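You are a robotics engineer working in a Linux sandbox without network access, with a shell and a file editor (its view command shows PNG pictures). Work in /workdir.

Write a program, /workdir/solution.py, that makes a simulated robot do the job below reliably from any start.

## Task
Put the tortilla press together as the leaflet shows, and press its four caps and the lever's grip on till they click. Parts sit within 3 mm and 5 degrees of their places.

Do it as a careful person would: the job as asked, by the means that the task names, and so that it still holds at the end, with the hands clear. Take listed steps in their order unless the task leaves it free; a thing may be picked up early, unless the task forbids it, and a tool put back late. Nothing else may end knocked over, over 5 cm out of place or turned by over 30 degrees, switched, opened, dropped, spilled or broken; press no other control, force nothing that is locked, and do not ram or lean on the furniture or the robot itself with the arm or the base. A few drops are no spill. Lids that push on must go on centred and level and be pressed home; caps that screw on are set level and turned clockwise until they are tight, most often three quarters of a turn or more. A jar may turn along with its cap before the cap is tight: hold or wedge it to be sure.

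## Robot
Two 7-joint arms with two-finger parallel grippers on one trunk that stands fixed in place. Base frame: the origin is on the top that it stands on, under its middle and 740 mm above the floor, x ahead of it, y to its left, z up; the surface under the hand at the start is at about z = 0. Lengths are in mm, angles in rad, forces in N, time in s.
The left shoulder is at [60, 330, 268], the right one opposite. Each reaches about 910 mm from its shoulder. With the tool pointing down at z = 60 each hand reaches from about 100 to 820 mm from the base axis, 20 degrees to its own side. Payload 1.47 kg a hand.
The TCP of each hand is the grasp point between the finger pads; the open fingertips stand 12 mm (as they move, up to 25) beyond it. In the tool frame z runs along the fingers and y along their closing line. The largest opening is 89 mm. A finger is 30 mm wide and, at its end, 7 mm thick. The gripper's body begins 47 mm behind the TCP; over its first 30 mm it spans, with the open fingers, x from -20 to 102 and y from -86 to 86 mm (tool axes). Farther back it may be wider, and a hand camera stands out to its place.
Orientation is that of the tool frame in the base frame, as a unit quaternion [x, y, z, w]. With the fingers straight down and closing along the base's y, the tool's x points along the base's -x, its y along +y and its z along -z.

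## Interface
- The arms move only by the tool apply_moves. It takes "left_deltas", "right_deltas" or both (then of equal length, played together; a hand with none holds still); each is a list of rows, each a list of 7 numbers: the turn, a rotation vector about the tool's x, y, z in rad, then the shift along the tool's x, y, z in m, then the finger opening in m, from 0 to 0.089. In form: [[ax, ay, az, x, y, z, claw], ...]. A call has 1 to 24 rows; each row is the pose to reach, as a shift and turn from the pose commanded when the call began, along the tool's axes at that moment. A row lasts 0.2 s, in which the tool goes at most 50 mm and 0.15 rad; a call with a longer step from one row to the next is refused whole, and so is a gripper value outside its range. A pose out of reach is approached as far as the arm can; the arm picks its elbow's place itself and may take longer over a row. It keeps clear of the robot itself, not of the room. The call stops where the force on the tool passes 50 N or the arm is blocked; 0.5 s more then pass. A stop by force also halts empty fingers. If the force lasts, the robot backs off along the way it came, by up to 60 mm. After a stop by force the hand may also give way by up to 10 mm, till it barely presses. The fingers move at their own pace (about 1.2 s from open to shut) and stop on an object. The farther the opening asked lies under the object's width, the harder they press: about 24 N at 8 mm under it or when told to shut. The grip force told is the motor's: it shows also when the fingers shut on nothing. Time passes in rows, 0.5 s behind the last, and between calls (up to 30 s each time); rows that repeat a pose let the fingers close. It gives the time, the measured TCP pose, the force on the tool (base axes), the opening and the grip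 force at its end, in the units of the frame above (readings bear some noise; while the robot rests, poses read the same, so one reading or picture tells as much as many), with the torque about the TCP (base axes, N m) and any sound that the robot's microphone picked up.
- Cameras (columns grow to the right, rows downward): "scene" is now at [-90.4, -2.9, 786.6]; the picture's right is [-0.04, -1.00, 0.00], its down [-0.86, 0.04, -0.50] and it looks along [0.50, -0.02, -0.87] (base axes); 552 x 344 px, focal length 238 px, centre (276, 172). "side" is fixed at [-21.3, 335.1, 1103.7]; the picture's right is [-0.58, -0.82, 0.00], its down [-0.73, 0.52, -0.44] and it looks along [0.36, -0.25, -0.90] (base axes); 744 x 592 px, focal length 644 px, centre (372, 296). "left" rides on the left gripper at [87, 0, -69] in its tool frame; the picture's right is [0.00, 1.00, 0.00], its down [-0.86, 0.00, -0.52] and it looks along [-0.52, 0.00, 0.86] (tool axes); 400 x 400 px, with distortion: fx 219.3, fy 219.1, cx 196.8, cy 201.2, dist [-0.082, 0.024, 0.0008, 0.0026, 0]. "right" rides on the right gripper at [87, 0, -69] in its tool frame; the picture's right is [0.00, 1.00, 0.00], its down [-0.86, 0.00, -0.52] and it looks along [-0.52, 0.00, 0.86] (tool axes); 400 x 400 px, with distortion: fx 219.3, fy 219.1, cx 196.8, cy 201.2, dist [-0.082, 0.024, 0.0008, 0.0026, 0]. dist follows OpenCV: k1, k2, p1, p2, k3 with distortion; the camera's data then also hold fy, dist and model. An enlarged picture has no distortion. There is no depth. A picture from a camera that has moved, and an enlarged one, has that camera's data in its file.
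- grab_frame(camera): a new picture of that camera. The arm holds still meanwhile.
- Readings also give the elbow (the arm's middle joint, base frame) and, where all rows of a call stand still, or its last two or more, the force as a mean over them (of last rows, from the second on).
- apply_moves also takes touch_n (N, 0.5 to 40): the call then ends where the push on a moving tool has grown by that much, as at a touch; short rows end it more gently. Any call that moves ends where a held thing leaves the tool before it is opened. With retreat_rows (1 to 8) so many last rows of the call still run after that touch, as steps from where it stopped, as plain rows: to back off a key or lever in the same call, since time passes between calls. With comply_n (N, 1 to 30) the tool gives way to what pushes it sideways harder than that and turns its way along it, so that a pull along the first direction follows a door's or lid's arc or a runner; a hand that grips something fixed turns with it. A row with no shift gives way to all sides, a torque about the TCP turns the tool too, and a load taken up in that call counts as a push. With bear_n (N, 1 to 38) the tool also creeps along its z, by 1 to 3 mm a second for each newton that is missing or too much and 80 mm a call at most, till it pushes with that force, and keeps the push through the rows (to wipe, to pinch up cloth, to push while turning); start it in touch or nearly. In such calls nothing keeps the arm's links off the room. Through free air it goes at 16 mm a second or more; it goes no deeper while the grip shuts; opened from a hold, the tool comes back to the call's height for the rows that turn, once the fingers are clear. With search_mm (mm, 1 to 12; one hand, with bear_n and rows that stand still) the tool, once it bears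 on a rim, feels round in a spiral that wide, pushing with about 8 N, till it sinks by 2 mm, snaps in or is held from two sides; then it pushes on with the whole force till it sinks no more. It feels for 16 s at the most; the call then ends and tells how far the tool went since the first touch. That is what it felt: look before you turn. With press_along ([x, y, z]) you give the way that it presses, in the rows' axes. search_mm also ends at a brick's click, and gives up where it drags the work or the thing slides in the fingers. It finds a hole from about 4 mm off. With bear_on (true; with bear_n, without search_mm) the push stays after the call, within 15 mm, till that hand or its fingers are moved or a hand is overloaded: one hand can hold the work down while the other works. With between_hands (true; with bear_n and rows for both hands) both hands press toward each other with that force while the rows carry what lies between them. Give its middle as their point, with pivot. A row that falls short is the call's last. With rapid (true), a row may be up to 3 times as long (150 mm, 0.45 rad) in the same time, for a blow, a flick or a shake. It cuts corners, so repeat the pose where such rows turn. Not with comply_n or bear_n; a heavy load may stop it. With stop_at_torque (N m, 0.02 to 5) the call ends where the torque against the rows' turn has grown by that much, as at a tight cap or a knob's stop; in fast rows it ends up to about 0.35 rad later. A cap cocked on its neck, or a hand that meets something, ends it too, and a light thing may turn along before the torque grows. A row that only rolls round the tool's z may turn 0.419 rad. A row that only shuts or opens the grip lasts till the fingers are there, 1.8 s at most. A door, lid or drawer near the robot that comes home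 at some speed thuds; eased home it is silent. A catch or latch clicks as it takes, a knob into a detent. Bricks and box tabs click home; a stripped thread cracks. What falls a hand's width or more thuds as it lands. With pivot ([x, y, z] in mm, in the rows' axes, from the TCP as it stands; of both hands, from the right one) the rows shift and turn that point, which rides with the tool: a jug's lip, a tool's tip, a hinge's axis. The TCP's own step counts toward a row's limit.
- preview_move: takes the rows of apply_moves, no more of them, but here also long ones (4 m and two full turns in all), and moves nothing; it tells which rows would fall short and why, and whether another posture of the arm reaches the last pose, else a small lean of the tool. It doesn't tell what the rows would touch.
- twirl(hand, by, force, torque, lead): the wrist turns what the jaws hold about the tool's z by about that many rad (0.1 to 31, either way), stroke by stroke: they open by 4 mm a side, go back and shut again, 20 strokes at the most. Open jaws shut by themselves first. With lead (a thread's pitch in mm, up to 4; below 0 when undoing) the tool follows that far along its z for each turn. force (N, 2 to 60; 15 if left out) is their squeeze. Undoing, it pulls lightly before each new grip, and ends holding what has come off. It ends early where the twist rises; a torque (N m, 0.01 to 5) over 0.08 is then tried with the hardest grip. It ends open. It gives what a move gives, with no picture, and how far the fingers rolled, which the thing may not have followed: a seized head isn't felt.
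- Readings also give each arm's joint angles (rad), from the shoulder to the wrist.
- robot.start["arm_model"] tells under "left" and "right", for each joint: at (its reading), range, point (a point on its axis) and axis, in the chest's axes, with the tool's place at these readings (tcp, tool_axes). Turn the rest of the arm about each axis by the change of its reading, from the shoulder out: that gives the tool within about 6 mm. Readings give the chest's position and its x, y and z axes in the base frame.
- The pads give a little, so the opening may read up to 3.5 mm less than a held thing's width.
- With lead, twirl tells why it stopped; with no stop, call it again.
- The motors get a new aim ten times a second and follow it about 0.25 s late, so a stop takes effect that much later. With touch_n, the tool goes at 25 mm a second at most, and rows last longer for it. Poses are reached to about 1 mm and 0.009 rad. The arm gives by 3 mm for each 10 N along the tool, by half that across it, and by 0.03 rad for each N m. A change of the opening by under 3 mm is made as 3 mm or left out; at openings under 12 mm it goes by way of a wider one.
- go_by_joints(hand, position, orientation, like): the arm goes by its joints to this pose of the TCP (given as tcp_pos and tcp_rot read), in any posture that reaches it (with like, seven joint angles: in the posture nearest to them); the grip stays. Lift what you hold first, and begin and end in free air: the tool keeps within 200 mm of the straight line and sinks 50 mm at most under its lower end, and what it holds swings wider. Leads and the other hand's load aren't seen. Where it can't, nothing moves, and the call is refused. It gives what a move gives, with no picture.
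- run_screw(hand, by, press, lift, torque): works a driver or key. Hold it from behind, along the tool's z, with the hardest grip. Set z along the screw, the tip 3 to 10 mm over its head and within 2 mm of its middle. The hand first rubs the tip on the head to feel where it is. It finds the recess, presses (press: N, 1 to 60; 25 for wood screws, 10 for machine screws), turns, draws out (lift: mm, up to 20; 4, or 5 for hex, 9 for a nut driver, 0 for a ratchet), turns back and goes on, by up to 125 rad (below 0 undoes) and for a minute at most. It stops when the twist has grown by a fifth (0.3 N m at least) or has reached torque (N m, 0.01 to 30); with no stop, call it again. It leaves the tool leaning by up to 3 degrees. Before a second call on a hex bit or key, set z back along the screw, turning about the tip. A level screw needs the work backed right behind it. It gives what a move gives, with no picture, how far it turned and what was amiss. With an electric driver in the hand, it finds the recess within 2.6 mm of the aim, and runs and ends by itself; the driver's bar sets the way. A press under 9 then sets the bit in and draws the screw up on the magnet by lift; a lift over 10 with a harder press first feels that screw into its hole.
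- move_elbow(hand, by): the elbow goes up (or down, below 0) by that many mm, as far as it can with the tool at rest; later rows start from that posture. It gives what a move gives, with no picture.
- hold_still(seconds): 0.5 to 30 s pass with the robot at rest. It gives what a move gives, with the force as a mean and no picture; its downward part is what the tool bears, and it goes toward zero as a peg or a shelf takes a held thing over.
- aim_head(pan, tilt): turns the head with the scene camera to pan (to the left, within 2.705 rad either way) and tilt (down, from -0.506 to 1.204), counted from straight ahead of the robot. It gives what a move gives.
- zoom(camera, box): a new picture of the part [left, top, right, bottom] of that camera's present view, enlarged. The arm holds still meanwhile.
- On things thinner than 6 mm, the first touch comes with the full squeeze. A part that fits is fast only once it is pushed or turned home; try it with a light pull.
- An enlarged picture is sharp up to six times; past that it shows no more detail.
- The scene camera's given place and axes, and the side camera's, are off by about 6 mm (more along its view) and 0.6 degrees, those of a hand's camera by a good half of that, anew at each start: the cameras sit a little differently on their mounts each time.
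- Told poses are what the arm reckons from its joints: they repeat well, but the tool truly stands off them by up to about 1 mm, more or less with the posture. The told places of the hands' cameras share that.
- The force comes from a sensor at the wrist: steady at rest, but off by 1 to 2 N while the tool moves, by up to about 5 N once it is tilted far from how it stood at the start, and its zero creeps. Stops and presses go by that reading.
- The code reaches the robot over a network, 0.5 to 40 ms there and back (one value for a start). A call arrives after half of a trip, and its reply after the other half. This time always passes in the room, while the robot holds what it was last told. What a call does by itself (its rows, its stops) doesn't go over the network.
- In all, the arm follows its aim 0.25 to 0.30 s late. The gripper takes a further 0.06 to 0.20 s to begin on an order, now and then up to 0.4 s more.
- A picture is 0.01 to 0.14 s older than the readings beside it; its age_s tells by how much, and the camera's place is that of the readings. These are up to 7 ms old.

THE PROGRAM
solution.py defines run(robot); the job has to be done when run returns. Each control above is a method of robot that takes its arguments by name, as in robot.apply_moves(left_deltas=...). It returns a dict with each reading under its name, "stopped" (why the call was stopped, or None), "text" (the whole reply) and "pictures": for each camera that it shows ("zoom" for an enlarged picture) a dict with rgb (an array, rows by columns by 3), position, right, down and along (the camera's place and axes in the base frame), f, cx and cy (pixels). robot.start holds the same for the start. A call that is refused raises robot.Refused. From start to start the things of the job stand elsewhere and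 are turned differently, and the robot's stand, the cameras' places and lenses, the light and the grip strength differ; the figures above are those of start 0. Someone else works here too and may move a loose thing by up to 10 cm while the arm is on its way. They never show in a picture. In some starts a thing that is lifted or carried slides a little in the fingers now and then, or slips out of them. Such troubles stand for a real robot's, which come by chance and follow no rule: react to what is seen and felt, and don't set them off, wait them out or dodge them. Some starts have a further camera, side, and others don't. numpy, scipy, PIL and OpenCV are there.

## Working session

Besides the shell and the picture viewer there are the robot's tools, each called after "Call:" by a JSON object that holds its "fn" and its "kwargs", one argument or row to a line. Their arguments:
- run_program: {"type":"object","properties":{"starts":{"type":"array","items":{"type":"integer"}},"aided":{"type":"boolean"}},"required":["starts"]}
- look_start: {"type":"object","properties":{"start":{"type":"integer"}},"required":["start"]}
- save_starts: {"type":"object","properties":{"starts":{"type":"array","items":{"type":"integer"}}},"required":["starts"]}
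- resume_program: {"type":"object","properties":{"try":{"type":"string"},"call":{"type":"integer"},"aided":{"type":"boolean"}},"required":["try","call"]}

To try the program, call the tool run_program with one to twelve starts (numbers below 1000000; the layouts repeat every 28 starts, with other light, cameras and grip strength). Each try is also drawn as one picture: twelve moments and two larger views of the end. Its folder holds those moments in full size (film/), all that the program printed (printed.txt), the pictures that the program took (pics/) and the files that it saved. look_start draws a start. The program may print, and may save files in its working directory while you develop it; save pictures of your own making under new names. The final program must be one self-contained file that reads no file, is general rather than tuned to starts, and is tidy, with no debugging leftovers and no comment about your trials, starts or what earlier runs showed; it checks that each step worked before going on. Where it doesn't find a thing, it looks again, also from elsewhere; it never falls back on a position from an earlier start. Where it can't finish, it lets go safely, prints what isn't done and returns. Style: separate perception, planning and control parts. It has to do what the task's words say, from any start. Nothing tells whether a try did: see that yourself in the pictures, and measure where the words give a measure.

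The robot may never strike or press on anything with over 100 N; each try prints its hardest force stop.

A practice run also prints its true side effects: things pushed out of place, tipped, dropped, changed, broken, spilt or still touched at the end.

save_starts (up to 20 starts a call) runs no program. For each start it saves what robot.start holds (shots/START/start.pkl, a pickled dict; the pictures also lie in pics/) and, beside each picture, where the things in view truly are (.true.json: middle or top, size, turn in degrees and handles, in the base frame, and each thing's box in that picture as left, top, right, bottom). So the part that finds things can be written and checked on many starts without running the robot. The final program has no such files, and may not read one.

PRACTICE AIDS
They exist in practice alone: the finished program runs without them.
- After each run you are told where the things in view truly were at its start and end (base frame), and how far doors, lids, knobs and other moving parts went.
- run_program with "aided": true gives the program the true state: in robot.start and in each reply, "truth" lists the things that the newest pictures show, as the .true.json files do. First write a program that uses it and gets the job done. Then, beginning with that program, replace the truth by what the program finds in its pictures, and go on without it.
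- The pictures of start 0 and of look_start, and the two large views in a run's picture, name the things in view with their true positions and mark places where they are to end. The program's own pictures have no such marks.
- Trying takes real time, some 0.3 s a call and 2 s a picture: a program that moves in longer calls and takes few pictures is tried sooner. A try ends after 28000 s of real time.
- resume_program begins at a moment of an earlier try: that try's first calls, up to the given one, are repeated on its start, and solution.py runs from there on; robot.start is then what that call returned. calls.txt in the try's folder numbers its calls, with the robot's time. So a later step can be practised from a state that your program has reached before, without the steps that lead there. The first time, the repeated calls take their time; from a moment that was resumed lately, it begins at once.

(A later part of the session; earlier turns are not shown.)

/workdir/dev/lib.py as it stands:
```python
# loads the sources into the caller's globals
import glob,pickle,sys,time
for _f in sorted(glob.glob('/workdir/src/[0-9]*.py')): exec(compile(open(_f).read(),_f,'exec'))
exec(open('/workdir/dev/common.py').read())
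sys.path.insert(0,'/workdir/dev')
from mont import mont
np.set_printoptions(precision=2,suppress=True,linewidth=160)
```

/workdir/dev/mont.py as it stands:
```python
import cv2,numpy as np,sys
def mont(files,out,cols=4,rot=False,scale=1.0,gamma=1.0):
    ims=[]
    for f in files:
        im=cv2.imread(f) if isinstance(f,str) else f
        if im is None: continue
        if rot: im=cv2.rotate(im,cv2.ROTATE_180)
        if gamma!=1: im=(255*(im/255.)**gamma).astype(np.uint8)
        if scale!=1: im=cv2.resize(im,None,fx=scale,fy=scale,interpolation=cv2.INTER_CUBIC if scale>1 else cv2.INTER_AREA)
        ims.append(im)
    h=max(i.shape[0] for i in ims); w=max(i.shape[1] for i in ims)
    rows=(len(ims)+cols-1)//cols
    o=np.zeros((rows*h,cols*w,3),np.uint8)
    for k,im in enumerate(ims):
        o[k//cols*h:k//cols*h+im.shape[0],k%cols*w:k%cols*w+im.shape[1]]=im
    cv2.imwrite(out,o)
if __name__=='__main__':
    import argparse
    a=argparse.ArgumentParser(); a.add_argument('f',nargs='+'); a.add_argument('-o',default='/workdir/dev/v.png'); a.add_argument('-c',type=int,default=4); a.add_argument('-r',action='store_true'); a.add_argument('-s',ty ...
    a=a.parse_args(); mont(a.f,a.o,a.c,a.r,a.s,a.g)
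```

```bash
cd /workdir; cat src/6_job.py; cat dev/sim.py dev/t7.py dev/build.py
```

```text
# ======================================================================================
# The job
# ======================================================================================

# anchor: the step whose part carries the seat (else the base does); seat: the part's place on the anchor.
# Heights over the seat: entry, where the part begins to go in; drop, where it is planned to be let go;
# floor, which the fingers stay over. lean: how far the hand may lean there, in degrees.
# push: the most force to press the part home with; clicks: whether it clicks when it is home.
Step = collections.namedtuple("Step", "name kind anchor seat entry drop floor lean push clicks")
CAP_DEPTH = 8.7


def cap_steps(posts, name):
    return [Step(f"cap {number} on the {name} posts", "cap", None, top - CAP_DEPTH * Z, CAP_DEPTH, 0, 0, 35, 43, True)
            for number, top in enumerate(posts, 1)]


STEPS = [
    Step("thickness pin", "pin", None, PIN_HOLE - 13 * Z, 13, 7.2, 25, 20, 12, False),
    Step("leaf", "leaf", None, 44 * Z, 22, 0, 6, 20, 0, False),
    *cap_steps(SHORT_POSTS, "short"),
    Step("wear block", "block", "leaf", 17 * Z, 12, 0, 1, 20, 0, False),
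    Step("lever", "lever", None, np.array([110.0, 0, 72]), 23, 0, 0, 20, 0, False),
    *cap_steps(TALL_POSTS, "tall"),
    Step("grip", "grip", "lever", LEVER_PEG, 18, 0, 6, 35, 43, True),
]
ROUNDS = 16         # of looking and acting, for one step
PRESSES = 3         # for one part that does not click
HOVER = 14.0        # the gap under a held part when it is lined up
NUDGES = [(0, 0), (0, 0), (1.4, 0), (-1.4, 0), (0, 1.2), (0, -1.2)]     # along the tool's x and y, try by try


class Hands:
    """Picks parts up, puts them in or down, and presses them home."""

    def __init__(self, bench, pilot):
        self.bench, self.pilot = bench, pilot
        self.barred = []        # tool poses at which an arm has failed

    def go_near(self, arm, work, shift):
        """Takes the hand to the shift from a pose to work at."""
        try:
            self.pilot.travel(arm, shifted(work, shift))
            if not arm.reaches(work):
                raise Setback(f"the {arm.side} arm cannot reach the place")
        except Setback:
            if not arm.held or arm.holds():
                self.barred.append((arm.side, work))
            raise

    def pick(self, transfer, part):
        arm, out = self.pilot.arms[transfer.side], outward(transfer.pick)
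        arm.grip(transfer.opening)
        self.go_near(arm, transfer.pick, 55 * out)
        found = track(transfer.part, [arm.look(about(part.surface, 12))], leeway((2, 2, 0.2), 0.3),
                      self.bench.things(part), grid(8, 8, 0, step=0.8))
        note("before pick", found, found.thing.centre - part.centre)
        if found.share < 0.3 or norm(found.thing.centre - part.centre) > 3.5:
            raise Setback(f"the {part.kind} has moved")
        target = found.thing.pose @ inverse(transfer.part.pose) @ transfer.pick
        arm.settle(shifted(target, 30 * out))
        if arm.feel_along((target[:3, 3] - arm.tool[:3, 3]) @ out * out, 4, 6):
            arm.move(shifted(arm.aim, out))
        if arm.is_at(target, 3, 0.05):
            arm.grip(PADS[part.kind][0] - 10)
            held = part.at(inverse(arm.tool) @ found.thing.pose)
            arm.held = held.at(shifted(held.pose, -Y * held.centre[1]))
            self.bench.loose.remove(part)
        note("picked", arm.opening, twist_between(target, arm.tool, ORIGIN))
        if not arm.holds():
            self.barred.append((arm.side, transfer.pick))
            raise Setback(f"the fingers did not get hold of the {part.kind}")
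        arm.glide(shifted(arm.aim, 40 * out), 10)
        return arm

    def look_at_hold(self, arm, seat):
        """Finds how the held part sits in the hand now; gives the picture, which shows the seat too."""
        if not arm.holds():
            raise Setback(f"the {arm.held.kind} has slipped out")
        part = arm.held.at(arm.tool @ arm.held.pose)
        view = arm.look(about(np.r_[part.surface, part.at(seat).surface], 35))
        found = find_in_hand(arm.held, arm.tool, view, self.bench.things())
        held = arm.held.at(inverse(arm.tool) @ found.thing.pose)
        note("hold", found, twist_between(arm.held.pose, held.pose, held.shape.centre))
        if found.share > 0.3:
            arm.held = held
        return view

    def lower(self, arm, target, up, entry):
        """Lines the hand up over the target and goes down till it touches; gives the height left, or None."""
        arm.settle(shifted(target, (entry + 4) * up))
        for force in (5, 11):
            touched = arm.feel_along(((target[:3, 3] - arm.tool[:3, 3]) @ up - 6) * up, 2, force)
            height = (arm.tool[:3, 3] - target[:3, 3]) @ up
            note("lowered", touched, height, arm.reading("force"))
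            if not arm.holds():
                raise Setback(f"the {arm.held.kind} has slipped out")
            if not touched or height < 3 or not entry:
                break
        return height if touched else None

    def let_go(self, arm, frame=None):
        """Opens the fingers and backs away; the part is taken to stay at the frame, or where it is."""
        part = arm.held.at(arm.tool @ arm.held.pose if frame is None else frame)
        arm.held = None
        self.bench.loose.append(part)
        arm.grip(PADS[part.kind][0] + RELEASE)
        arm.glide(shifted(arm.aim, 40 * outward(arm.aim)), 10)
        return part

    def insert(self, arm, step, anchor, place):
        """Puts the held part on its seat, and gives it; or gives None and keeps it, if it will not go in."""
        self.go_near(arm, place, (step.entry - step.drop + HOVER) * Z)
        for nudge in NUDGES:
            view = self.look_at_hold(arm, anchor.pose @ pose(step.seat))
            others = self.bench.things() + [arm.held.at(arm.tool @ arm.held.pose)]
            found = track(anchor, [view], leeway((3, 3, 0.1), (0.05, 0.05, 0.3)), others, grid(5, 5, 0, step=0.8),
                          each_view=FIXED)
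            note("anchor", found, found.thing.centre - anchor.centre)
            if found.share < 0.25:
                raise Setback("the press is not where it was")
            seat = found.thing.pose @ pose(step.seat)
            target, up = lined_up(arm.aim, arm.held, seat), seat[:3, 2]
            target = shifted(target, np.cross(up, np.cross(target[:3, :2] @ nudge, up)))
            rest = max(0.0, seat[2, 3] + step.floor - fingers(target, arm.opening).surface[:, 2].min())
            if rest > step.entry - 4 or not arm.is_at(target, 100, 0.3):
                return None
            height = self.lower(arm, target, up, step.entry if rest < 3 else step.entry)
            if height is not None and height < rest + min(5.0, (step.entry - rest) / 2):
                return self.let_go(arm, target @ arm.held.pose)
            arm.glide(shifted(arm.aim, (step.entry + HOVER - (height or -6)) * up), 5)
        return None

    def set_down(self, arm, place):
        """Leaves the held part on the bench, with the hand about at the place."""
        frame = place @ arm.held.pose
        self.go_near(arm, place, 30 * Z)
        self.look_at_hold(arm, frame)
        self.lower(arm, lined_up(arm.aim, arm.held, frame), Z, 0)
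        return self.let_go(arm)

    def put_away(self, arm):
        """Leaves the held part on any free spot."""
        part = arm.held.at(arm.tool @ arm.held.pose)
        frames = [frame for spot in free_spots(self.bench, part) for turn in resting_turns(part.kind)
                  for frame in resting_goal(part, turn, spot).poses]
        place = plan_placing(self.pilot.clearance(arm), arm.side, arm.held, frames, self.barred)
        if place is None:
            raise Setback(f"there is no place to put the {part.kind} down")
        return self.set_down(arm, place)

    def press(self, arm, step, part):
        """Presses the part down with the tips of the shut fingers."""
        up, top = part.axis, carry(part.pose, Z * part.shape.high[2])
        upright = rot(swing(arm.aim[:3, 2], -up)) @ arm.aim[:3, :3]
        tools = [pose(top + fingertip(0) * up, rot(up * turn) @ upright) for turn in sorted(circle(12) - np.pi, key=abs)]
        clearance = self.pilot.clearance(arm, part)
        target = next((tool for tool in tools if not is_barred(self.barred, arm.side, tool)
                       and clearance.of_approach(tool, 0) < 4), None)
        if target is None:
            raise Setback(f"the {arm.side} hand cannot press the {part.kind}")
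        arm.grip(0)
        if not arm.is_at(shifted(target, 40 * up), 30, 0.15):
            self.go_near(arm, target, 30 * up)
        arm.settle(shifted(target, (step.entry + 2) * up))
        zero = arm.reading("force")
        touched = arm.feel_along(-(step.entry + 7) * up, 2, 3)
        note("touch", touched, (arm.tool[:3, 3] - target[:3, 3]) @ up)
        if touched:
            arm.bear(-up, step.push, zero)
        arm.glide(shifted(target, 35 * up), 8)

    def back_off(self):
        """After a setback: opens fingers that have lost their part, and lifts hands that are low."""
        for arm in self.pilot.arms.values():
            if arm.held and not arm.holds():
                arm.held = None
                arm.grip(arm.opening + RELEASE)
            if arm.tool[2, 3] < 180:
                arm.move(shifted(arm.aim, 45 * (Z if arm.held else outward(arm.aim))), 10)


class Job:
    """Puts the press together, one step after the other."""

    def __init__(self, robot):
        self.link, self.bench = Link(robot), Bench()
        self.pilot = Pilot(self.link, self.bench)
        self.scout, self.hands = Scout(self.link, self.bench, self.pilot), Hands(self.bench, self.pilot)
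        self.surveyed, self.faults = False, []
        self.arm = self.pilot.arms["right"]     # the arm that worked last
        self.clicks = self.presses = 0          # heard before, and made since, the present part was picked up

    def holder(self):
        return next((arm for arm in self.pilot.arms.values() if arm.held), None)

    def wanted(self):
        """How many parts of each kind should lie loose."""
        kinds = collections.Counter(step.kind for step in STEPS if step.name not in self.bench.fitted)
        return kinds - collections.Counter(arm.held.kind for arm in self.pilot.arms.values() if arm.held)

    def anchor(self, step):
        return self.bench.on_base(self.bench.fitted[step.anchor]) if step.anchor else self.bench.base

    def seat(self, step):
        return self.anchor(step).pose @ pose(step.seat)

    def goal(self, step):
        seat = self.seat(step)
        turns = circle(12 if step.kind in ROUND else 2 if step.kind == "block" else 1)
        return Goal([shifted(seat, step.drop * Z) @ level(ORIGIN, turn) for turn in turns], seat[2, 3] + step.floor)

    def plan(self, part, goals, **limits):
        clearances = {arm.side: self.pilot.clearance(arm, part) for arm in (self.arm, self.pilot.other(self.arm))}
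        return plan_transfer(clearances, part, goals, self.hands.barred, **limits)

    def plan_move(self, part, turns):
        """A transfer to a free spot, with the part turned in the first of these ways that can be managed."""
        spots = free_spots(self.bench, part)
        plans = (self.plan(part, [resting_goal(part, turn, spot) for turn in group for spot in spots]) for group in turns)
        return next(filter(None, plans), None)

    def plan_next(self, step, part):
        """The part to take next, how, and whether it then goes to its seat. A part that cannot go straight there
        is first stood on a free spot; one that cannot be taken at all is first rid of a neighbour."""
        transfer = self.plan(part, [self.goal(step)], most_lean=rad(step.lean))
        if transfer:
            return part, transfer, True
        upright, *others = resting_turns(part.kind)
        transfer = self.plan_move(part, [[upright], others[:2], others[2:]])
        if transfer:
            return part, transfer, False
        for neighbour in self.neighbours(part, 60):
            transfer = self.plan_move(neighbour, [resting_turns(neighbour.kind)])
            if transfer:
                return neighbour, transfer, False
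        return None, None, False

    def neighbours(self, part, within):
        gaps = {thing: gap_between(thing, part) for thing in self.bench.loose if thing is not part}
        return sorted((thing for thing in gaps if gaps[thing] < within), key=gaps.get)

    def deliver(self, arm, step, place=None):
        """Puts the held part on its seat, or else down again."""
        if place is None and arm.held.kind == step.kind:
            place = plan_placing(self.pilot.clearance(arm), arm.side, arm.held, self.goal(step).poses, self.hands.barred)
        part = None if place is None else self.hands.insert(arm, step, self.anchor(step), place)
        if part is None:
            self.hands.put_away(arm)
        elif step.push:
            self.press(step, part)

    def press(self, step, part):
        if self.link.clicks == self.clicks or not step.clicks:
            self.presses += 1
            self.hands.press(self.arm, step, part)

    def check(self, step, found):
        """Notes the part as fitted if it sits as it should; tells whether it lies over its seat at least."""
        part, anchor = found.thing, self.anchor(step)
        if misfit(part, self.seat(step))[0] > 8:
            return False
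        seen = fit(anchor, found.views, leeway((3, 3, 0.5), (0.1, 0.1, 0.5)), self.bench.things(), each_view=FIXED)
        seat = (seen.thing if seen.share > 0.3 else anchor).pose @ pose(step.seat)
        aside, over, turn = misfit(part, seat)
        clicked = self.link.clicks > self.clicks or not step.clicks
        note("check", seen, aside, over, np.degrees(turn), clicked, carry(inverse(seat), part.centre) - part.shape.centre)
        if aside < 3 and abs(over) < 2.5 and turn < rad(4.5) and (clicked or self.presses >= PRESSES):
            self.faults += [] if clicked else [f"{step.name}: it did not click"]
            shift = (carry(inverse(seat), part.centre) - part.shape.centre) * [1, 1, 0]
            self.bench.loose.remove(part)
            self.bench.fitted[step.name] = part.at(inverse(self.bench.base.pose) @ self.seat(step) @ pose(shift))
        return aside < 4 and -2.5 < over < step.entry - 2 and turn < rad(15)

    def advance(self, step):
        """Looks at how things stand, and does the next thing that the step needs."""
        if not self.surveyed:
            self.hands.back_off()
            self.scout.survey(self.wanted())
            self.surveyed = True
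        if self.holder():
            self.arm = self.holder()
            return self.deliver(self.arm, step)
        guesses = [thing for thing in self.bench.loose if thing.kind == step.kind]
        if not guesses:
            raise Setback(f"the {step.kind} is not to be seen")
        guess = min(guesses, key=lambda thing: norm(thing.centre - self.seat(step)[:3, 3]))
        if misfit(guess, self.seat(step))[0] > 8:
            transfer = self.plan_next(step, guess)[1]
            self.arm = self.pilot.arms[transfer.side if transfer else SIDES[bool(guess.centre[1] < 0)]]
        found = self.scout.examine(self.arm, guess)
        over_seat = self.check(step, found)
        if step.name in self.bench.fitted:
            return None
        if over_seat and step.push and self.presses < PRESSES:
            return self.press(step, found.thing)
        return self.fetch(step, found.thing)

    def fetch(self, step, part):
        for neighbour in self.neighbours(part, 30):
            if neighbour.kind not in ("leaf", "lever"):
                self.scout.examine(self.arm, neighbour)
        taken, transfer, straight = self.plan_next(step, part)
        if transfer and transfer.side != self.arm.side:
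            self.arm = self.pilot.arms[transfer.side]
            again = self.scout.examine(self.arm, taken).thing
            taken, transfer, straight = self.plan_next(step, again if taken is part else part)
        note("plan", taken, transfer, straight)
        if not transfer:
            self.hands.barred.clear()
            raise Setback(f"there is no way to take the {part.kind}")
        self.clicks, self.presses = self.link.clicks, 0
        self.arm = self.hands.pick(transfer, taken)
        if straight:
            self.deliver(self.arm, step, transfer.place)
        else:
            self.hands.set_down(self.arm, transfer.place)

    def accomplish(self, step):
        self.clicks, self.presses, reason = self.link.clicks, 0, "it does not sit as it should"
        for _ in range(ROUNDS):
            try:
                self.advance(step)
            except Setback as setback:
                note("SETBACK", setback)
                self.surveyed, reason = False, setback
            if step.name in self.bench.fitted:
                return True
        self.faults.append(f"{step.name}: {reason}")
        return False

    def withdraw(self):
        """Leaves the hands empty and clear of the work."""
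        for _ in range(3):
            try:
                self.hands.back_off()
                if self.holder():
                    self.hands.put_away(self.holder())
                return self.pilot.park()
            except Setback as setback:
                note("withdraw", setback)
        return None

    def do(self):
        for index, step in enumerate(STEPS):
            note("STEP", step.name)
            if not self.accomplish(step):
                self.faults += [f"{later.name}: not begun" for later in STEPS[index + 1:]]
                break
        self.withdraw()
        print("Not done: " + "; ".join(self.faults) if self.faults else "The press is put together.")


def run(robot):
    Job(robot).do()
# kinematic dry run of the planner on saved starts (no pictures)
exec(open('/workdir/dev/lib.py').read())
import json
def setup(n):
    d=pickle.load(open(f'/workdir/shots/{n}/start.pkl','rb'))
    class R: start=d; Refused=KeyError
    job=Job(R); rows=[l for l in open('/workdir/dev/tab.txt').read().split('--- ')[1:] if l.split()[0]==str(n)][0].split('\n')[1:]
    import re
    b=job.bench; job.tilts=[]
    for l in rows:
        if not l.strip(): continue
        name=l[:18].strip(); v=[float(x) for x in re.findall(r'-?\d+\.?\d*',l[18:])]
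        t=from_truth(dict(name=name,centre=v[:3],yaw=v[6])); t.tilt=v[7]
        if t.kind in ROUND and v[7]>80: t=t.at(turned(t.pose,t.pose[:3,1]*rad(v[7]),t.centre))
        if t.kind=='board': b.board=t
        elif t.kind=='leaflet': b.fixed.append(t)
        elif t.kind=='base': b.base=t
        else: b.loose.append(t)
    b.fixed.append(Thing('stands',b.board.pose))
    return job
def load_state(path):
    d=pickle.load(open(path,'rb'))
    class R: start=d['readings']; Refused=KeyError
    job=Job(R); b=job.bench; T=lambda x:x and Thing(*x)
    b.base,b.board,b.fixed,b.loose,b.fitted=T(d['base']),T(d['board']),list(map(T,d['fixed'])),list(map(T,d['loose'])),{k:T(v) for k,v in d['fitted'].items()}
    for s,a in job.pilot.arms.items(): a.mount,a.held,a.aim,a.claw=d['mounts'][s],T(d['held'][s]),d['aim'][s],d['claw'][s]
    job.hands.barred=d['barred']
    return job
def teleport(arm,tool,opening=None):
    r=arm.link.readings; s=arm.side; r[s+'_tcp_pos']=tool[:3,3]; r[s+'_tcp_rot']=Rotation.from_matrix(tool[:3,:3]).as_quat(); r[s+'_joint angles']=arm.model.solve(tool); arm.aim=tool
    if opening is not None: r[s+'_grip_width']=opening
def hop(job,arm,goal,tag,out):
    if plan_route(job.pilot.clearance(arm),arm,goal) is None: out.append('NOROUTE-'+tag)
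    teleport(arm,goal)
if __name__=='__main__':
  cv2.setNumThreads(1)
  for n in map(int,sys.argv[1:]):
    job=setup(n); b=job.bench; out=[]; t0=time.time()
    for step in STEPS:
      for k in range(5):
        gs=[t for t in b.loose if t.kind==step.kind]
        if not gs: out.append(step.kind+':missing'); break
        g=min(gs,key=lambda t:norm(t.centre-job.seat(step)[:3,3]))
        part,tr,st=job.plan_next(step,g)
        if not tr: out.append('%s:NONE%s'%(step.kind,g.centre[:2].round())); b.loose.remove(g); break
        out.append('%s%s%s%.0f/%.0f/%.0f'%(part.kind[:3],':' if st else '>',tr.side[0],tr.cost,np.degrees(angle(tr.pick[:3,2],-Z)),np.degrees(angle(tr.place[:3,2],-Z))))
        arm=job.arm=job.pilot.arms[tr.side]; teleport(arm,park_pose(arm.side),89)
        vp=plan_viewpoints(job.pilot.clearance(arm,part),part,(66,48))
        if len(vp)<2: out.append('NOVIEW')
        else: hop(job,arm,vp[0].tool,'view',out)
        teleport(arm,arm.aim,tr.opening); hop(job,arm,shifted(tr.pick,55*outward(tr.pick)),'pick',out)
        b.loose.remove(part); arm.held=part.at(inverse(tr.pick)@tr.part.pose); teleport(arm,shifted(tr.pick,40*outward(tr.pick)),PADS[part.kind][0])
        hop(job,arm,shifted(tr.place,Z*(step.entry-step.drop+HOVER if st else 30)),'place',out)
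        new=part.at(tr.place@arm.held.pose); arm.held=None
        if st: break
        b.loose.append(new)
      b.fitted[step.name]=Thing(step.kind,inverse(b.base.pose)@job.seat(step))
    print(n,' '.join(out),'%.0fs'%(time.time()-t0),flush=True)
exec(open('/workdir/dev/sim.py').read().split("if __name__")[0]); cv2.setNumThreads(1)
def why(c,tool,opening,held=None):
    q=c.model.solve(tool)
    if q is None: return 'IK'
    B=c.model.balls(q)
    if c.of_links(B)==np.inf:
        mv=c.model.links>2; b,r=B[mv],c.model.radii[mv]
        g={t.kind:(t.distance(b,100)-r).min() for t in c.things+c.robot}; g['wall']=((b@c.walls[:,:3].T-c.walls[:,3]).min(1)-r).min(); g['floor']=(b[:,2]-r).min()
        k=min(g,key=g.get); return 'L-'+(k if g[k]<8 else 'arm')
    for m,least in ((Thing('hand',tool),5),(fingers(tool,opening),1))+(((held.at(tool@held.pose),1),) if held else ()):
        near,far=c.gaps(m,B,0)
        if near.min()<least: return m.kind[0]+'-'+(['floor']+[t.kind for t in c.things])[near.argmin()]
        if far.min()<10: return m.kind[0]+'-'+['wall','arms','mast','ohand','ofing'][far.argmin()]
    return None
def report(job,part):
    G=grasps_of(part.kind)
    for side,arm in job.pilot.arms.items():
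        c=job.pilot.clearance(arm,part); cnt=collections.Counter(); ok=[]
        for fr in same_looking(part):
            cost=G.costs+G.rate(fr,part.surface[:,2].min()); o=np.argsort(cost); o=o[np.isfinite(cost[o])]
            seen=set()
            for i in o:
                T=fr@G.tools[i]; key=round(np.degrees(np.arctan2(G.tools[i][0,2],-G.tools[i][2,2])))
                if key in seen: continue
                seen.add(key)
                for d in (0,20,55,110):
                    w=why(c,shifted(T,d*outward(T)),G.width+7)
                    if w: cnt['%s@%d'%(w,d)]+=1; break
                else: ok.append((key,round(np.degrees(angle(T[:3,2],-Z))),round(c.of_approach(T,G.width+7),1)))
        print(side,cnt.most_common(7),'OK',sorted(ok,key=lambda o:o[1])[:8])
if __name__=='__main__':
    for n in map(int,sys.argv[2:]):
        job=setup(n); part=[t for t in job.bench.loose if t.kind==sys.argv[1]][0]; print(n,tell(part),np.round(free_spots(job.bench,part))); report(job,part)
import glob,sys
src='\n\n\n'.join(open(f).read().strip('\n') for f in sorted(glob.glob('/workdir/src/[0-9]*.py')))+'\n'
a=sys.argv[1:]
if a and a[0]=='final':
    import re,ast
    tree=ast.parse(src); drop=set()
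    for n in ast.walk(tree):
        if isinstance(n,ast.Expr) and isinstance(n.value,ast.Call) and getattr(n.value.func,'id','')=='note': drop|=set(range(n.lineno,n.end_lineno+1))
        if isinstance(n,ast.FunctionDef) and n.name=='note': drop|=set(range(n.lineno,n.end_lineno+3))
    src=''.join(l for i,l in enumerate(src.splitlines(True),1) if i not in drop)
else:
    src+='\nAIDED_SURVEY=%s; VERBOSE=%s; SAVE=%s\n'%('aided' in a,'verbose' in a,'nosave' not in a)+open('/workdir/dev/common.py').read()+open('/workdir/dev/hooks.py').read()
    for f in a:
        if f.endswith('.py'): src+='\n'+open(f).read()
compile(src,'solution.py','exec')
open('/workdir/solution.py','w').write(src); print(len(src.splitlines()),'lines')
```

```bash
cd /workdir; cat src/2_perception.py; cat dev/hooks.py
```

```text
# ======================================================================================
# Perception: laying the shapes over the edges in pictures
# ======================================================================================

DIRECTIONS = 12     # edge directions told apart in a coarse search
CHANCE = 0.4        # share of an outline that meets some edge anywhere

# A tint is the pair log(red / green), log(green / blue). The parts' tints are told less that of the bench's wood.
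WOOD_TINT, GREY = np.array([0.15, 0.14]), [(-0.18, -0.22)]
TINTS = {"pin": [(0.05, 0.5)], "cap": [(0.3, 0.2)], "block": [(-0.57, 0.04)], "lever": [(0.5, -0.15), (0.2, -0.2)],
         "grip": GREY, "leaf": GREY, "base": GREY}
LIKE_IN_TINT = {"grip": ("base", "leaf", "lever", "mast"), "cap": ("lever", "stands")}

BENCH_TOP = Box((20, 660), (-600, 600), (-1, 150))      # the space in which parts are looked for
PLAN_PIXEL = 3.0
# How the large parts lie: the height of the foot, and the height over it and the width of the coloured face.
LYING = {"base": (12, 38, 100), "leaf": (22, 7, 100), "lever": (20, 14, 16)}


class View:
    """An enlarged picture, its camera's pose, and the robot's own parts that stand before it."""

    def __init__(self, picture, frame=None, screens=()):
        axes = np.column_stack([picture[name] for name in ("right", "down", "along")])
        self.pose = pose(picture["position"], rot(rotvec(axes))) if frame is None else frame
        self.rgb, self.screens = np.asarray(picture["rgb"], np.float32), list(screens)
        self.focal, self.middle = picture["f"], np.array([picture["cx"], picture["cy"]]) - 0.5
        self.size, self.slopes = np.array(self.rgb.shape[1::-1]), slopes(self.rgb, 1.0)

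    @property
    def eye(self):
        return self.pose[:3, 3]

    def moved(self, twist):
        """The same picture, with its camera shifted and turned along its own axes."""
        view = copy.copy(self)
        view.pose = self.pose @ pose(twist[:3], rot(twist[3:]))
        return view

    def shrunk(self, shrink):
        return cv2.resize(self.rgb, None, fx=1 / shrink, fy=1 / shrink, interpolation=cv2.INTER_AREA)

    def depth(self, points):
        return (points - self.eye) @ self.pose[:3, 2]

    def project(self, points):
        own = carry(inverse(self.pose), points)
        return self.focal * own[..., :2] / np.maximum(own[..., 2:], 1) + self.middle

    def shows(self, points, border=3):
        pixels = self.project(points)
        return ((pixels > border) & (pixels < self.size - 1 - border)).all(-1)

    def on_level(self, pixels, height):
        """The points at this height that the pixels show."""
        flat = (np.asarray(pixels) - self.middle) / self.focal
        rays = np.concatenate([flat, np.ones_like(flat[..., :1])], -1) @ self.pose[:3, :3].T
        return self.eye + rays * (height - self.eye[2]) / rays[..., 2:]


def sample(image, pixels):
    pixels = np.asarray(pixels, np.float32)
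    return cv2.remap(image, pixels[..., 0], pixels[..., 1], cv2.INTER_LINEAR, borderMode=cv2.BORDER_REPLICATE)


def slopes(rgb, blur):
    """Each colour's slope along the rows and down the columns, in units of the picture's grain."""
    smooth = cv2.GaussianBlur(rgb, (0, 0), blur)
    light = np.sqrt(cv2.GaussianBlur(rgb.mean(2), (0, 0), 6)[..., None] + 15)
    grey = smooth.mean(2, keepdims=True)
    tinted = grey + 2 * (smooth - grey)
    both = np.array([cv2.Sobel(tinted, -1, *order) / light for order in ((1, 0), (0, 1))])
    return both / max(np.median(np.sqrt((both ** 2).sum((0, 3)))), 0.25)


def edge_strength(by_column, by_row, cosine, sine):
    """How much steeper the picture is across a direction than along it."""
    across, along = by_column * cosine + by_row * sine, by_row * cosine - by_column * sine
    return np.sqrt(across ** 2 @ np.ones(3)) - np.sqrt(along ** 2 @ np.ones(3))


def belief(strength):
    square = np.maximum(strength, 0) ** 2
    return square / (square + 4)


class Outline:
    """The points of a thing's edges that a view should show, and the edges' normals in the picture."""

    def __init__(self, thing, view, others=(), step=1.0):
        self.view, self.step = view, max(step, min(thing.shape.radius / 20, 3.0))
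        eye, solids = carry(inverse(thing.pose), view.eye), thing.shape.solids
        edges = [(np.full(len(points), index), points, directions) for index, solid in enumerate(solids)
                 for points, directions in solid.edges(eye, self.step)]
        owner, own, directions = (np.concatenate(column) for column in zip(*edges))
        points = carry(thing.pose, own)
        seen = view.shows(points)
        for index, solid in enumerate(solids):
            seen &= (owner == index) | ~blocked(solid, eye, own, -0.2)
        for screen, margin in [(other, -0.5) for other in others] + [(own_part, 1.5) for own_part in view.screens]:
            seen[seen] = ~screen.hides(view.eye, points[seen], margin)
        self.points, self.pixels = points[seen], view.project(points[seen])
        self.across = unit(np.cross(self.points - view.eye, directions[seen] @ thing.pose[:3, :3].T) + 1e-9)
        normals = self.across @ view.pose[:3, :2]
        self.normals = unit(normals)
        self.mm_per_pixel = view.depth(self.points) / view.focal * norm(normals, axis=1)

    def find_edges(self, reach):
        """For each point, how many mm off the best edge within reach lies, and the belief in it."""
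        if not len(self.points):
            return np.zeros(0), np.zeros(0)
        count = int(np.ceil(reach / np.median(self.mm_per_pixel))) + 1
        ticks = np.arange(-count, count + 1)
        lines = self.pixels[:, None] + ticks[:, None] * self.normals[:, None]
        along = 1.5 * self.normals[:, None, ::-1] * [1, -1]
        by_column, by_row = (sum(sample(slope, lines + side * along) for side in (-1, 0, 1)) / 3
                             for slope in self.view.slopes)
        strength = edge_strength(by_column, by_row, *self.normals.T[:, :, None, None])
        before, here, after = strength[:, :-2], strength[:, 1:-1], strength[:, 2:]
        peaks = np.where((here >= before) & (here > after), np.maximum(here, 0), 0)
        best = np.argmax(np.sqrt(peaks) * np.exp(-(ticks[1:-1] / count) ** 2), axis=1)
        before, here, after, peak = (column[np.arange(len(best)), best] for column in (before, here, after, peaks))
        fraction = np.clip((after - before) / np.maximum(2 * (2 * here - before - after), 1e-6), -0.5, 0.5)
        return (ticks[1:-1][best] + fraction) * self.mm_per_pixel, belief(peak)


def twist_between(start, end, pivot):
    """The shift of the pivot (a point of the frames) and the turn that lead from start to end."""
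    return np.r_[carry(end, pivot) - carry(start, pivot), rotvec(end[:3, :3] @ start[:3, :3].T)]


def twisted(frame, twist, pivot):
    return shifted(turned(frame, twist[3:], carry(frame, pivot)), twist[:3])


def leeway(shifts, turns, axes=np.eye(3)):
    """The covariance of a pose that may be off by these mm along and degrees about the axes."""
    both = np.kron(np.eye(2), axes)
    return both @ np.diag(np.r_[np.broadcast_to(shifts, 3), rad(np.broadcast_to(turns, 3))] ** 2) @ both.T


FREE = leeway(10, 20)
LEVEL = leeway((15, 15, 0.5), (0.2, 0.2, 4))
ABOUT_LEVEL = leeway((15, 15, 10), (0.6, 0.6, 4))
FIXED = leeway(0.001, 0.001)
POSTURE_LEEWAY = leeway(0.3, 0.06)
MOUNT_LEEWAY = leeway((3, 3, 5), 0.5)
FINE = (2.5, 1.5, 1.0, 0.7, 0.7)

Fit = collections.namedtuple("Fit", "thing views share score offsets")
NOTHING = Fit(None, [], 0.0, -np.inf, None)


def narrowing(reach):
    """Reaches for a fit that starts this far off."""
    return (*np.geomspace(reach, 1.5, 2 + int(reach / 2)), *FINE[2:])


def best_of(fits):
    return max(fits, key=lambda found: found.score, default=NOTHING)


def edge_equations(outline, reach, pivot):
    """The outline's misses, their weights, and how they change with a twist of the thing and of the camera."""
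    misses, beliefs = outline.find_edges(reach)
    own, across = carry(inverse(outline.view.pose), outline.points), outline.across @ outline.view.pose[:3, :3]
    by_thing = np.c_[outline.across, np.cross(outline.points - pivot, outline.across)]
    return misses, beliefs ** 2 * outline.step, by_thing, -np.c_[across, np.cross(own, across)]


def robust_step(misses, weights, slope, scale, prior, off):
    """The change that best explains the misses, leaving out those far over the scale."""
    step = np.zeros(len(off))
    for width in scale * np.array([2, 1.5, 1, 1, 1, 1]):
        weighted = slope.T * weights / (1 + ((misses - slope @ step) / width) ** 2) ** 2
        step = np.linalg.solve(weighted @ slope + prior, weighted @ misses - prior @ off)
    return step


def fit(guess, views, unsure=FREE, others=(), reaches=FINE, each_view=POSTURE_LEEWAY, all_views=FIXED, start=None):
    """Moves the guess, from the start if there is one, till its outline lies on the edges in the views.
    The cameras give a little too: each by itself, as the arm's reckoning errs, and all alike, as their mount does."""
    count, pivot = len(views), guess.shape.centre
    cameras = np.kron(np.eye(count), each_view) + np.kron(np.ones((count, count)), all_views)
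    prior = np.linalg.inv(block_diag(unsure, cameras))
    thing, moved, offsets = start or guess, views, np.zeros((count, 6))
    for reach in reaches:
        misses, weights, by_thing, by_camera = zip(*[
            edge_equations(Outline(thing, view, others), reach, thing.centre) for view in moved])
        step = robust_step(np.concatenate(misses), np.concatenate(weights),
                           np.c_[np.vstack(by_thing), block_diag(*by_camera)], 0.4 * reach, prior,
                           np.r_[twist_between(guess.pose, thing.pose, pivot), offsets.ravel()])
        thing = thing.at(twisted(thing.pose, step[:6], pivot))
        offsets = offsets + step[6:].reshape(count, 6)
        moved = [view.moved(offset) for view, offset in zip(views, offsets)]
    return Fit(thing, moved, *agreement(thing, moved, others), offsets)


def agreement(thing, views, others=(), within=0.5):
    """The share of the thing's outline that lies on edges, and by how many mm that beats chance."""
    found = length = 0.0
    for view in views:
        outline = Outline(thing, view, others)
        misses, beliefs = outline.find_edges(1.5 * within)
        found += outline.step * (beliefs * np.exp(-(misses / within) ** 4)).sum()
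        length += outline.step * len(beliefs)
    return found / max(length, 20), found - CHANCE * length


def edge_maps(view, shrink):
    """For each direction, the belief in an edge at or beside each pixel of the shrunk picture."""
    by_column, by_row = slopes(view.shrunk(shrink), 0.6)
    maps = [belief(edge_strength(by_column, by_row, np.cos(turn), np.sin(turn)) / 1.5)
            for turn in circle(DIRECTIONS) / 2]
    return np.array([0.3 * own + 0.7 * cv2.dilate(own, np.ones((3, 3))) - CHANCE for own in maps], np.float32)


def match(guesses, views, shifts, grain, others=()):
    """Tries each guess at each of the shifts, with pixels `grain` mm wide.
    Gives the guesses, each at its best shift, and the best of them first."""
    centre, scores = guesses[0].centre, np.zeros((len(guesses), len(shifts)))
    for view in views:
        shrink = max(1.0, round(grain * view.focal / view.depth(centre), 1))
        moves = np.round((view.project(centre + shifts) - view.project(centre)) / shrink).astype(int)
        pad = np.abs(moves).max() + 1
        maps = np.pad(edge_maps(view, shrink), ((0, 0), (pad, pad), (pad, pad)))
        moves, move_of_shift = np.unique(moves[:, 1] * maps.shape[2] + moves[:, 0], return_inverse=True)
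        for index, guess in enumerate(guesses):
            outline = Outline(guess, view, others, grain)
            columns, rows = ((outline.pixels + 0.5) / shrink).astype(int).T + pad
            turns = np.round(np.arctan2(*outline.normals.T[::-1]) / np.pi * DIRECTIONS).astype(int) % DIRECTIONS
            places = np.ravel_multi_index((turns, rows, columns), maps.shape)
            scores[index] += maps.ravel()[places[:, None] + moves].sum(0)[move_of_shift]
    return [guesses[index].at(shifted(guesses[index].pose, shifts[scores[index].argmax()]))
            for index in np.argsort(-scores.max(1))]


def grid(*reaches, step):
    """Shifts along x, y and z, up to the reaches either way."""
    ticks = [np.arange(-round(reach / step), round(reach / step) + 1) * step for reach in reaches]
    return np.stack(np.meshgrid(*ticks), -1).reshape(-1, 3).astype(float)


@functools.lru_cache(maxsize=None)
def orientations(kind):
    """The ways a part of this kind may lie, closely enough spaced to start a fit from."""
    if kind in ROUND:
        return [rot(heading(turn) * tilt) for tilt in rad(np.arange(0, 181, 15))
                for turn in circle(max(1, int(round(24 * np.sin(tilt)))))]
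    leans = [(0, 0), (0, 12), (0, -12), (25, 0), (-25, 0), (45, 0)] if kind == "block" else [(0, 0)]
    yaws = circle(90)[:45] if kind == "block" else circle(120)
    return [rot(Z * yaw) @ rot(Y * rad(pitch)) @ rot(X * rad(roll)) for yaw in yaws for roll, pitch in leans]


def track(guess, views, unsure, others, shifts, **cameras):
    """The best fit of a thing that is turned about as guessed, but may be off by any of the shifts."""
    starts = [guess, *match([guess], views, shifts, 0.8, others)]
    return best_of(fit(guess, views, unsure, others, start=start, **cameras) for start in starts)


def align(guess, views, reach, degrees, others=()):
    """The guess, shifted and turned on its level by up to so much, where it best matches the views."""
    turns = rad(np.arange(-degrees, degrees + 0.1, 0.5))
    guesses = [guess.at(turned(guess.pose, Z * turn, guess.centre)) for turn in turns]
    return match(guesses, views, grid(reach, reach, 0, step=1.5), 1.5, others)[0]


def recognise(guess, views, others, reach=(16, 16, 12), unsure=FREE, **cameras):
    """The best fit of a thing that lies any way round, with its middle near that of the guess."""
    centre, grain = guess.shape.centre, max(1.0, guess.shape.radius / 45)
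    guesses = [guess.at(pose(guess.centre - turn @ centre, turn)) for turn in orientations(guess.kind)]
    unlike, along = [], 2 if guess.kind in ROUND else 0
    for option in match(guesses, views, grid(*reach, step=grain), grain, others)[:40]:
        if len(unlike) < 7 and all(angle(option.pose[:3, along], other.pose[:3, along]) > 0.3 for other in unlike):
            unlike.append(option)
    if grain > 1.5:
        unlike = [align(option, views, 2.5 * grain, 3, others) for option in unlike[:4]]
    best = best_of(fit(option, views, unsure, others, narrowing(3), **cameras) for option in [guess] + unlike)
    return track(best.thing, views, unsure, others, grid(*np.minimum(reach, (5, 5, 3)), step=0.8), **cameras)


def find_in_hand(held, tool, view, others):
    """The best fit of a held part, which may have slid and turned between the pads."""
    guess, axes = held.at(tool @ held.pose), tool[:3, :3]
    guesses = [guess.at(turned(guess.pose, turn * axes[:, 1], carry(tool, 15 * Z))) for turn in rad(np.arange(-30, 31, 2))]
    starts = [guess, *match(guesses, [view], grid(10, 0, 14, step=0.8) @ axes.T, 0.8, others)[:3]]
    unsure = leeway((1.2, 0.3, 3), (0.7, 5, 0.7), axes)
    return best_of(fit(guess, [view], unsure, others, each_view=FIXED, start=start) for start in starts)


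def seeing(views, thing):
    return [view for view in views if view.shows(thing.surface).mean() > 0.2]


def from_above(view, height):
    """The view as it would look from far over the bench, for what lies at this height."""
    far, columns, rows = 1e5, *((BENCH_TOP.high - BENCH_TOP.low)[:2] / PLAN_PIXEL).astype(int)
    eye = (BENCH_TOP.low + BENCH_TOP.high) / 2 * [1, 1, 0] + (far + height) * Z
    camera = dict(position=eye, right=X, down=-Y, along=-Z, f=far / PLAN_PIXEL, cx=columns / 2, cy=rows / 2)
    points = View(dict(camera, rgb=np.zeros((rows, columns, 3)))).on_level(np.indices((columns, rows)).T, height)
    return View(dict(camera, rgb=sample(view.rgb, view.project(points))))


def tints_of(rgb):
    """Each pixel's tint less that of the wood in the picture, and whether it is about as warm as wood."""
    tints = -np.diff(np.log(cv2.GaussianBlur(rgb, (0, 0), 0.7) + 4), axis=2)
    wooden = norm(tints - WOOD_TINT, axis=2) < 0.18
    return tints - (np.median(tints[wooden], axis=0) if wooden.mean() > 0.1 else WOOD_TINT), wooden


def find_board(overview, views):
    """The board is the stretch of its size that is yellower than the bench."""
    plan = from_above(overview, BOARD_TOP)
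    tints, wooden = tints_of(plan.rgb)
    yellower = wooden * np.clip((tints[..., 1] - tints[..., 0] - 0.04) / 0.04, -1, 1)
    size = ((SHAPES["board"].high - SHAPES["board"].low)[:2] / PLAN_PIXEL).astype(int)
    middle = plan.on_level(cv2.minMaxLoc(cv2.blur(yellower, size.tolist()))[3], 0)
    return fit(align(Thing("board", level(middle)), views, 15, 6), views, LEVEL, (), narrowing(4), each_view=FIXED)


def find_leaflet(overview, board):
    """The leaflet leans somewhere behind the board."""
    guesses = [Thing("leaflet", board.pose @ level([185, y, 0], yaw) @ pose(ORIGIN, rot(Y * LEAFLET_LEAN)))
               for y in range(-450, 451, 30) for yaw in rad([-4, -2, 0, 2, 4])]
    start = match(guesses, [overview], grid(28, 16, 0, step=4), 4.0)[0]
    return fit(start, [overview], LEVEL, (), narrowing(6), each_view=FIXED)


def likeness(rgb, kind):
    """How like this kind's colour each pixel is, from 0 to 1."""
    ratios = (tints_of(rgb)[0] @ [1, 1j])[..., None] / (np.array(TINTS[kind]) @ [1, 1j])
    along, aside = ratios.real, ratios.imag
    return (np.clip(2.5 * along - 0.8, 0, 1) * np.exp(-(aside / (0.45 * np.maximum(along, 0.7))) ** 4)).max(-1)


def find_large(kind, overview, views, others):
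    """The base, the leaf or the lever, lying about level anywhere on the bench."""
    foot, face, width = LYING[kind]
    plan = from_above(overview, foot + face)
    shifts = grid(*(BENCH_TOP.high - BENCH_TOP.low)[:2] / 2 - 60, 0, step=6)
    middle = plan.eye * [1, 1, 0] + foot * Z
    points = middle + face * Z + shifts
    coloured = sample(cv2.GaussianBlur(likeness(plan.rgb, kind), (0, 0), width / PLAN_PIXEL / 4), plan.project(points[None]))
    shifts = shifts[(coloured[0] > 0.4) & ~np.any([other.hides(overview.eye, points, 15) for other in others], axis=0)]
    guesses = [Thing(kind, level(middle, yaw) @ pose(-SHAPES[kind].centre * [1, 1, 0])) for yaw in circle(72)]
    starts = []
    for option in match(guesses, [plan], shifts, 6.0)[:12] if len(shifts) else []:
        if len(starts) < 3 and seeing(views, option) and all(norm(option.centre - old.centre) > 30 for old in starts):
            starts.append(option)
    return best_of(recognise(start, seeing(views, start), others, (24, 24, 0), ABOUT_LEVEL, each_view=FIXED)
                   for start in starts)


def colour_spots(view, kind):
    """The pixels at which the view shows a patch of this kind's size and colour, each with its plainness."""
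    radius, shrink = int(SHAPES[kind].radius * 0.6), max(1.0, 2.0 * view.focal * -view.pose[2, 2] / view.eye[2])
    like = likeness(view.shrunk(shrink), kind)
    plainness = cv2.GaussianBlur(like, (0, 0), radius / 3.5) - cv2.GaussianBlur(like, (0, 0), radius)
    peaks = (plainness == cv2.dilate(plainness, np.ones((radius | 1, radius | 1)))) & (plainness > 0.28)
    return [(plainness[row, column], (np.array([column, row]) + 0.5) * shrink - 0.5)
            for row, column in np.argwhere(peaks)]


def landing(view, pixel, things, height):
    """The first point on the pixel's ray that lies this high over the bench or over a thing on it."""
    points = np.array([view.on_level(pixel, height + under) for under in range(110, -1, -1)])
    landed = np.any([thing.distance(points - height * Z) < 0 for thing in things], axis=0)
    return points[landed.argmax() if landed.any() else -1]


def find_small(kind, count, views, things, doubted=()):
    """Up to so many small parts of this kind that the views show besides the known things.
    Spots near the doubted places are tried last."""
    shape, spots, found = SHAPES[kind], [], []
    for view in views:
        for plainness, pixel in colour_spots(view, kind):
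            place = landing(view, pixel, things, (shape.high[2] - shape.low[2]) / 2)
            spots.append((plainness - 0.3 * sum(norm(place - old) < 25 for old in doubted), view, pixel, place))
    for _, view, pixel, place in sorted(spots, key=lambda spot: -spot[0]):
        alike = [thing for thing in things + found if thing.kind in (kind, "leaflet", *LIKE_IN_TINT.get(kind, ()))]
        if len(found) >= count or BENCH_TOP.distance(place[None])[0] > 0 or any(
                thing.hides(view.eye, view.on_level([pixel], 0), 3)[0] for thing in alike + view.screens):
            continue
        seen = recognise(Thing(kind, pose(place - shape.centre)), [view], things, np.array([0.7, 0.7, 0]) * shape.radius,
                         leeway((10, 10, 1), 20))
        note("spot", _, seen)
        if seen.share > 0.25 and all(norm(seen.thing.centre - thing.centre) > 22 for thing in found):
            found.append(seen.thing)
    return found
# ---------------- development hooks ----------------
import pickle, time, traceback
np.set_printoptions(precision=1, suppress=True, linewidth=200)
DEV = dict(n=0, job=None)
def _fmt(w):
    if isinstance(w, Fit) and w.thing is None: return 'NOTHING'
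    if isinstance(w, Fit): return '[%s sh %.2f sc %.0f]' % (tell(w.thing), w.share, w.score)
    if isinstance(w, Thing): return tell(w)
    if isinstance(w, Transfer): return 'cost %.1f %s pick %s lean %.0f place %s lean %.0f open %.0f' % (w.cost, w.side, w.pick[:3,3], np.degrees(angle(w.pick[:3,2],-Z)), w.place[:3,3], np.degrees(angle(w.place[:3,2],-Z)), w.opening)
    if isinstance(w, np.ndarray) and w.shape == (6,): return '%s%s' % (w[:3], np.degrees(w[3:]))
    if isinstance(w, float): return '%.2f' % w
    if isinstance(w, str) and 'as much as was asked' in w: return 'TOUCH'
    return str(w)[:110]
LOG = open('log.txt', 'w', buffering=1)
def note(*words):
    j = DEV['job']; line = 't%.0f c%d v%d ' % (j.link.readings['t'], DEV.get('calls', 0), DEV['n']) + ' '.join(_fmt(w) for w in words)
    LOG.write(line + '\n')
    if VERBOSE or words[0] == 'SETBACK': print(line[:150])
    for w in words:
        if isinstance(w, Fit) and SAVE and w.thing:
            DEV['k'] = DEV.get('k', 0) + 1
            im = np.hstack([draw(v, [w.thing], scale=400 / v.rgb.shape[0]) for v in w.views[:4]])
            cv2.imwrite('fit%03d_v%d_%s.jpg' % (DEV['k'], DEV['n'], words[0].replace(' ', '_')), im)
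_call = Link.__call__
def _logged(self, control, **a):
    r = _call(self, control, **a); DEV['calls'] = DEV.get('calls', 0) + 1
    extra = {k: v for k, v in r.items() if 'sound' in k or 'heard' in k}
    if r.get('stopped') and 'as much as was asked' not in r['stopped'] or extra: note('  !', control, r.get('stopped'), extra)
    if control == 'preview_move' and 'every row' not in r['text']: LOG.write(r['text'][:400] + '\n')
    if 'truth' in r and r['truth']: DEV['truth'] = r['truth']
    CALLS.write('%d %s %s\n' % (DEV['calls'], control, ' | '.join(r['text'].split('\n'))[:1500]))
    if control == 'zoom': DEV['pic'] = r['pictures']['zoom']
    return r
CALLS = open('replies.txt', 'w', buffering=1)
Link.__call__ = _logged
_look = Arm.look
def _saving(self, points):
    v = _look(self, points); DEV['n'] += 1
    if SAVE: pickle.dump(dict(pic=DEV['pic'], pose=v.pose, tool=self.tool, opening=self.opening, side=self.side, truth=DEV.get('truth')), open('v%03d.pkl' % DEV['n'], 'wb'))
    return v
Arm.look = _saving
_hlook = Head.look
def _hsaving(self):
    w, t = _hlook(self); DEV['h'] = DEV.get('h', 0) + 1
    if SAVE: pickle.dump([dict(rgb=v.rgb.astype('u1'), position=v.eye, right=v.pose[:3,0], down=v.pose[:3,1], along=v.pose[:3,2], f=v.focal, cx=v.middle[0]+.5, cy=v.middle[1]+.5) for v in [w] + t], open('h%03d.pkl' % DEV['h'], 'wb'))
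    return w, t
Head.look = _hsaving
_acc = Job.accomplish
def _saving_state(self, step):
    r = _acc(self, step); _dump(self); return r
def _dump(j):
    T = lambda t: (t.kind, t.pose)
    b = j.bench
    if b.base: pickle.dump(dict(base=T(b.base), board=T(b.board), fixed=[T(t) for t in b.fixed], loose=[T(t) for t in b.loose], fitted={k: T(t) for k, t in b.fitted.items()}, mounts={s: a.mount for s, a in j.pilot.arms.items()}, head=j.scout.head.correction, held={s: a.held and T(a.held) for s, a in j.pilot.arms.items()}, aim={s: a.aim for s, a in j.pilot.arms.items()}, claw={s: a.claw for s, a in j.pilot.arms.items()}, readings={k: v for k, v in j.link.readings.items() if k not in ('pictures', 'truth')}, barred=j.hands.barred), open('state%04d.pkl' % DEV.get('calls', 0), 'wb'))
Job.accomplish = _saving_state
_pn = Job.plan_next
def _pn2(self, step, part):
    _dump(self); t0 = time.process_time(); r = _pn(self, step, part)
    if time.process_time() - t0 > 10: note('slow plan', time.process_time() - t0)
    return r
Job.plan_next = _pn2
def run(robot):
    job = DEV['job'] = Job(robot)
    try: main(job)
    except Exception: print(traceback.format_exc()[-400:]); LOG.write(traceback.format_exc())
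def main(job): job.do(); note('END', job.faults, 'cpu', time.process_time())
```

```bash
cd /workdir; python dev/build.py; cat dev/common.py dev/lib.py; ls runs | tail -5
```

```text
1916 lines
KIND={'press base':'base','thickness pin':'pin','press leaf':'leaf','wear block':'block','press lever':'lever','post cap':'cap','lever grip':'grip','press board':'board','leaflet':'leaflet'}
def from_truth(t):
    k=KIND[t['name']]; c=np.array(t['centre'],float); yaw=rad(t['yaw']); sh=SHAPES[k]
    if k=='leaflet':
        return Thing(k,pose([c[0]-96,c[1],0],rot(Y*LEAFLET_LEAN)))
    if k=='board': return Thing(k,level(c*[1,1,0],yaw+np.pi/2))
    R=rot(Z*yaw); m=sh.centre.copy()
    if k=='base': m[2]=49
    return Thing(k,pose(c-R@m,R))
def tell(t):
    R=t.pose[:3,:3]; return '%s c%s yaw %.1f tilt %.1f@%.0f'%(t.kind,t.centre.round(1),np.degrees(np.arctan2(R[1,0],R[0,0])),np.degrees(angle(R[:,2],Z)),np.degrees(np.arctan2(R[1,2],R[0,2])))
def draw(view,things,others=(),gamma=.7,scale=1):
    im=(255*(view.rgb[:,:,::-1]/255)**gamma).astype('u1'); im=np.ascontiguousarray(cv2.resize(im,None,fx=scale,fy=scale,interpolation=cv2.INTER_AREA if scale<1 else cv2.INTER_CUBIC))
    for t in things:
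        o=Outline(t,view,[x for x in others if x is not t]); m,b=o.find_edges(.9)
        for (u,v),g in zip((o.pixels+.5)*scale,b*np.exp(-(m/.6)**4)): cv2.circle(im,(int(u),int(v)),0,(0,255,0) if g>.5 else (255,0,255),-1)
    return im
# loads the sources into the caller's globals
import glob,pickle,sys,time
for _f in sorted(glob.glob('/workdir/src/[0-9]*.py')): exec(compile(open(_f).read(),_f,'exec'))
exec(open('/workdir/dev/common.py').read())
sys.path.insert(0,'/workdir/dev')
from mont import mont
np.set_printoptions(precision=2,suppress=True,linewidth=160)
013_start45
013_start47
013_start53
013_start55
013_start56
```

Call:
{"fn": "run_program", "kwargs": {
  "starts": [8],
  "aided": true
}}

```text
start 8: the program ran to its end; ended at 756 s after 539 calls; force stops 0; side effects: none; picture: runs/014_start8/film.png
truly, at the start (base frame, mm): press base middle [372.0, 29.0, 61.0], turned -90.0 degrees; thickness pin middle [172.0, -75.0, 14.0], turned -132.0 degrees; press leaf middle [383.0, 268.0, 31.0], turned 0.0 degrees; wear block middle [398.0, -326.0, 11.0], turned 100.0 degrees; press lever middle [369.0, -170.0, 36.0], turned 0.0 degrees; post cap middle [208.0, 203.0, 19.0], turned 135.0 degrees; post cap middle [253.0, 120.0, 19.0], turned 17.0 degrees; post cap middle [182.0, 52.0, 14.0], turned 143.0 degrees; post cap middle [176.0, -199.0, 13.0], turned 150.0 degrees; lever grip middle [510.0, -295.0, 18.0], turned 57.0 degrees; press board middle [352.0, 42.0, 14.0], turned -90.0 degrees; leaflet middle [633.0, 335.0, 133.0], turned -89.0 degrees
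truly, at the end (base frame, mm): press base middle [372.0, 30.0, 61.0], turned -90.0 degrees; thickness pin middle [373.0, -53.0, 43.0], turned 49.0 degrees; press leaf middle [372.0, 41.0, 65.0], turned -90.0 degrees; wear block middle [373.0, 31.0, 74.0], turned -90.0 degrees; press lever middle [373.0, 40.0, 101.0], turned -90.0 degrees; post cap middle [332.0, 135.0, 76.0], turned 23.0 degrees; post cap middle [412.0, 135.0, 76.0], turned -73.0 degrees; post cap middle [402.0, -78.0, 108.0], turned 79.0 degrees; post cap middle [343.0, -78.0, 108.0], turned 102.0 degrees; lever grip middle [373.0, 152.0, 117.0], turned -79.0 degrees
t476 c328 v52 SETBACK there is no free way for the left arm
t593 c415 v63 SETBACK the cap has moved
The press is put together.
```

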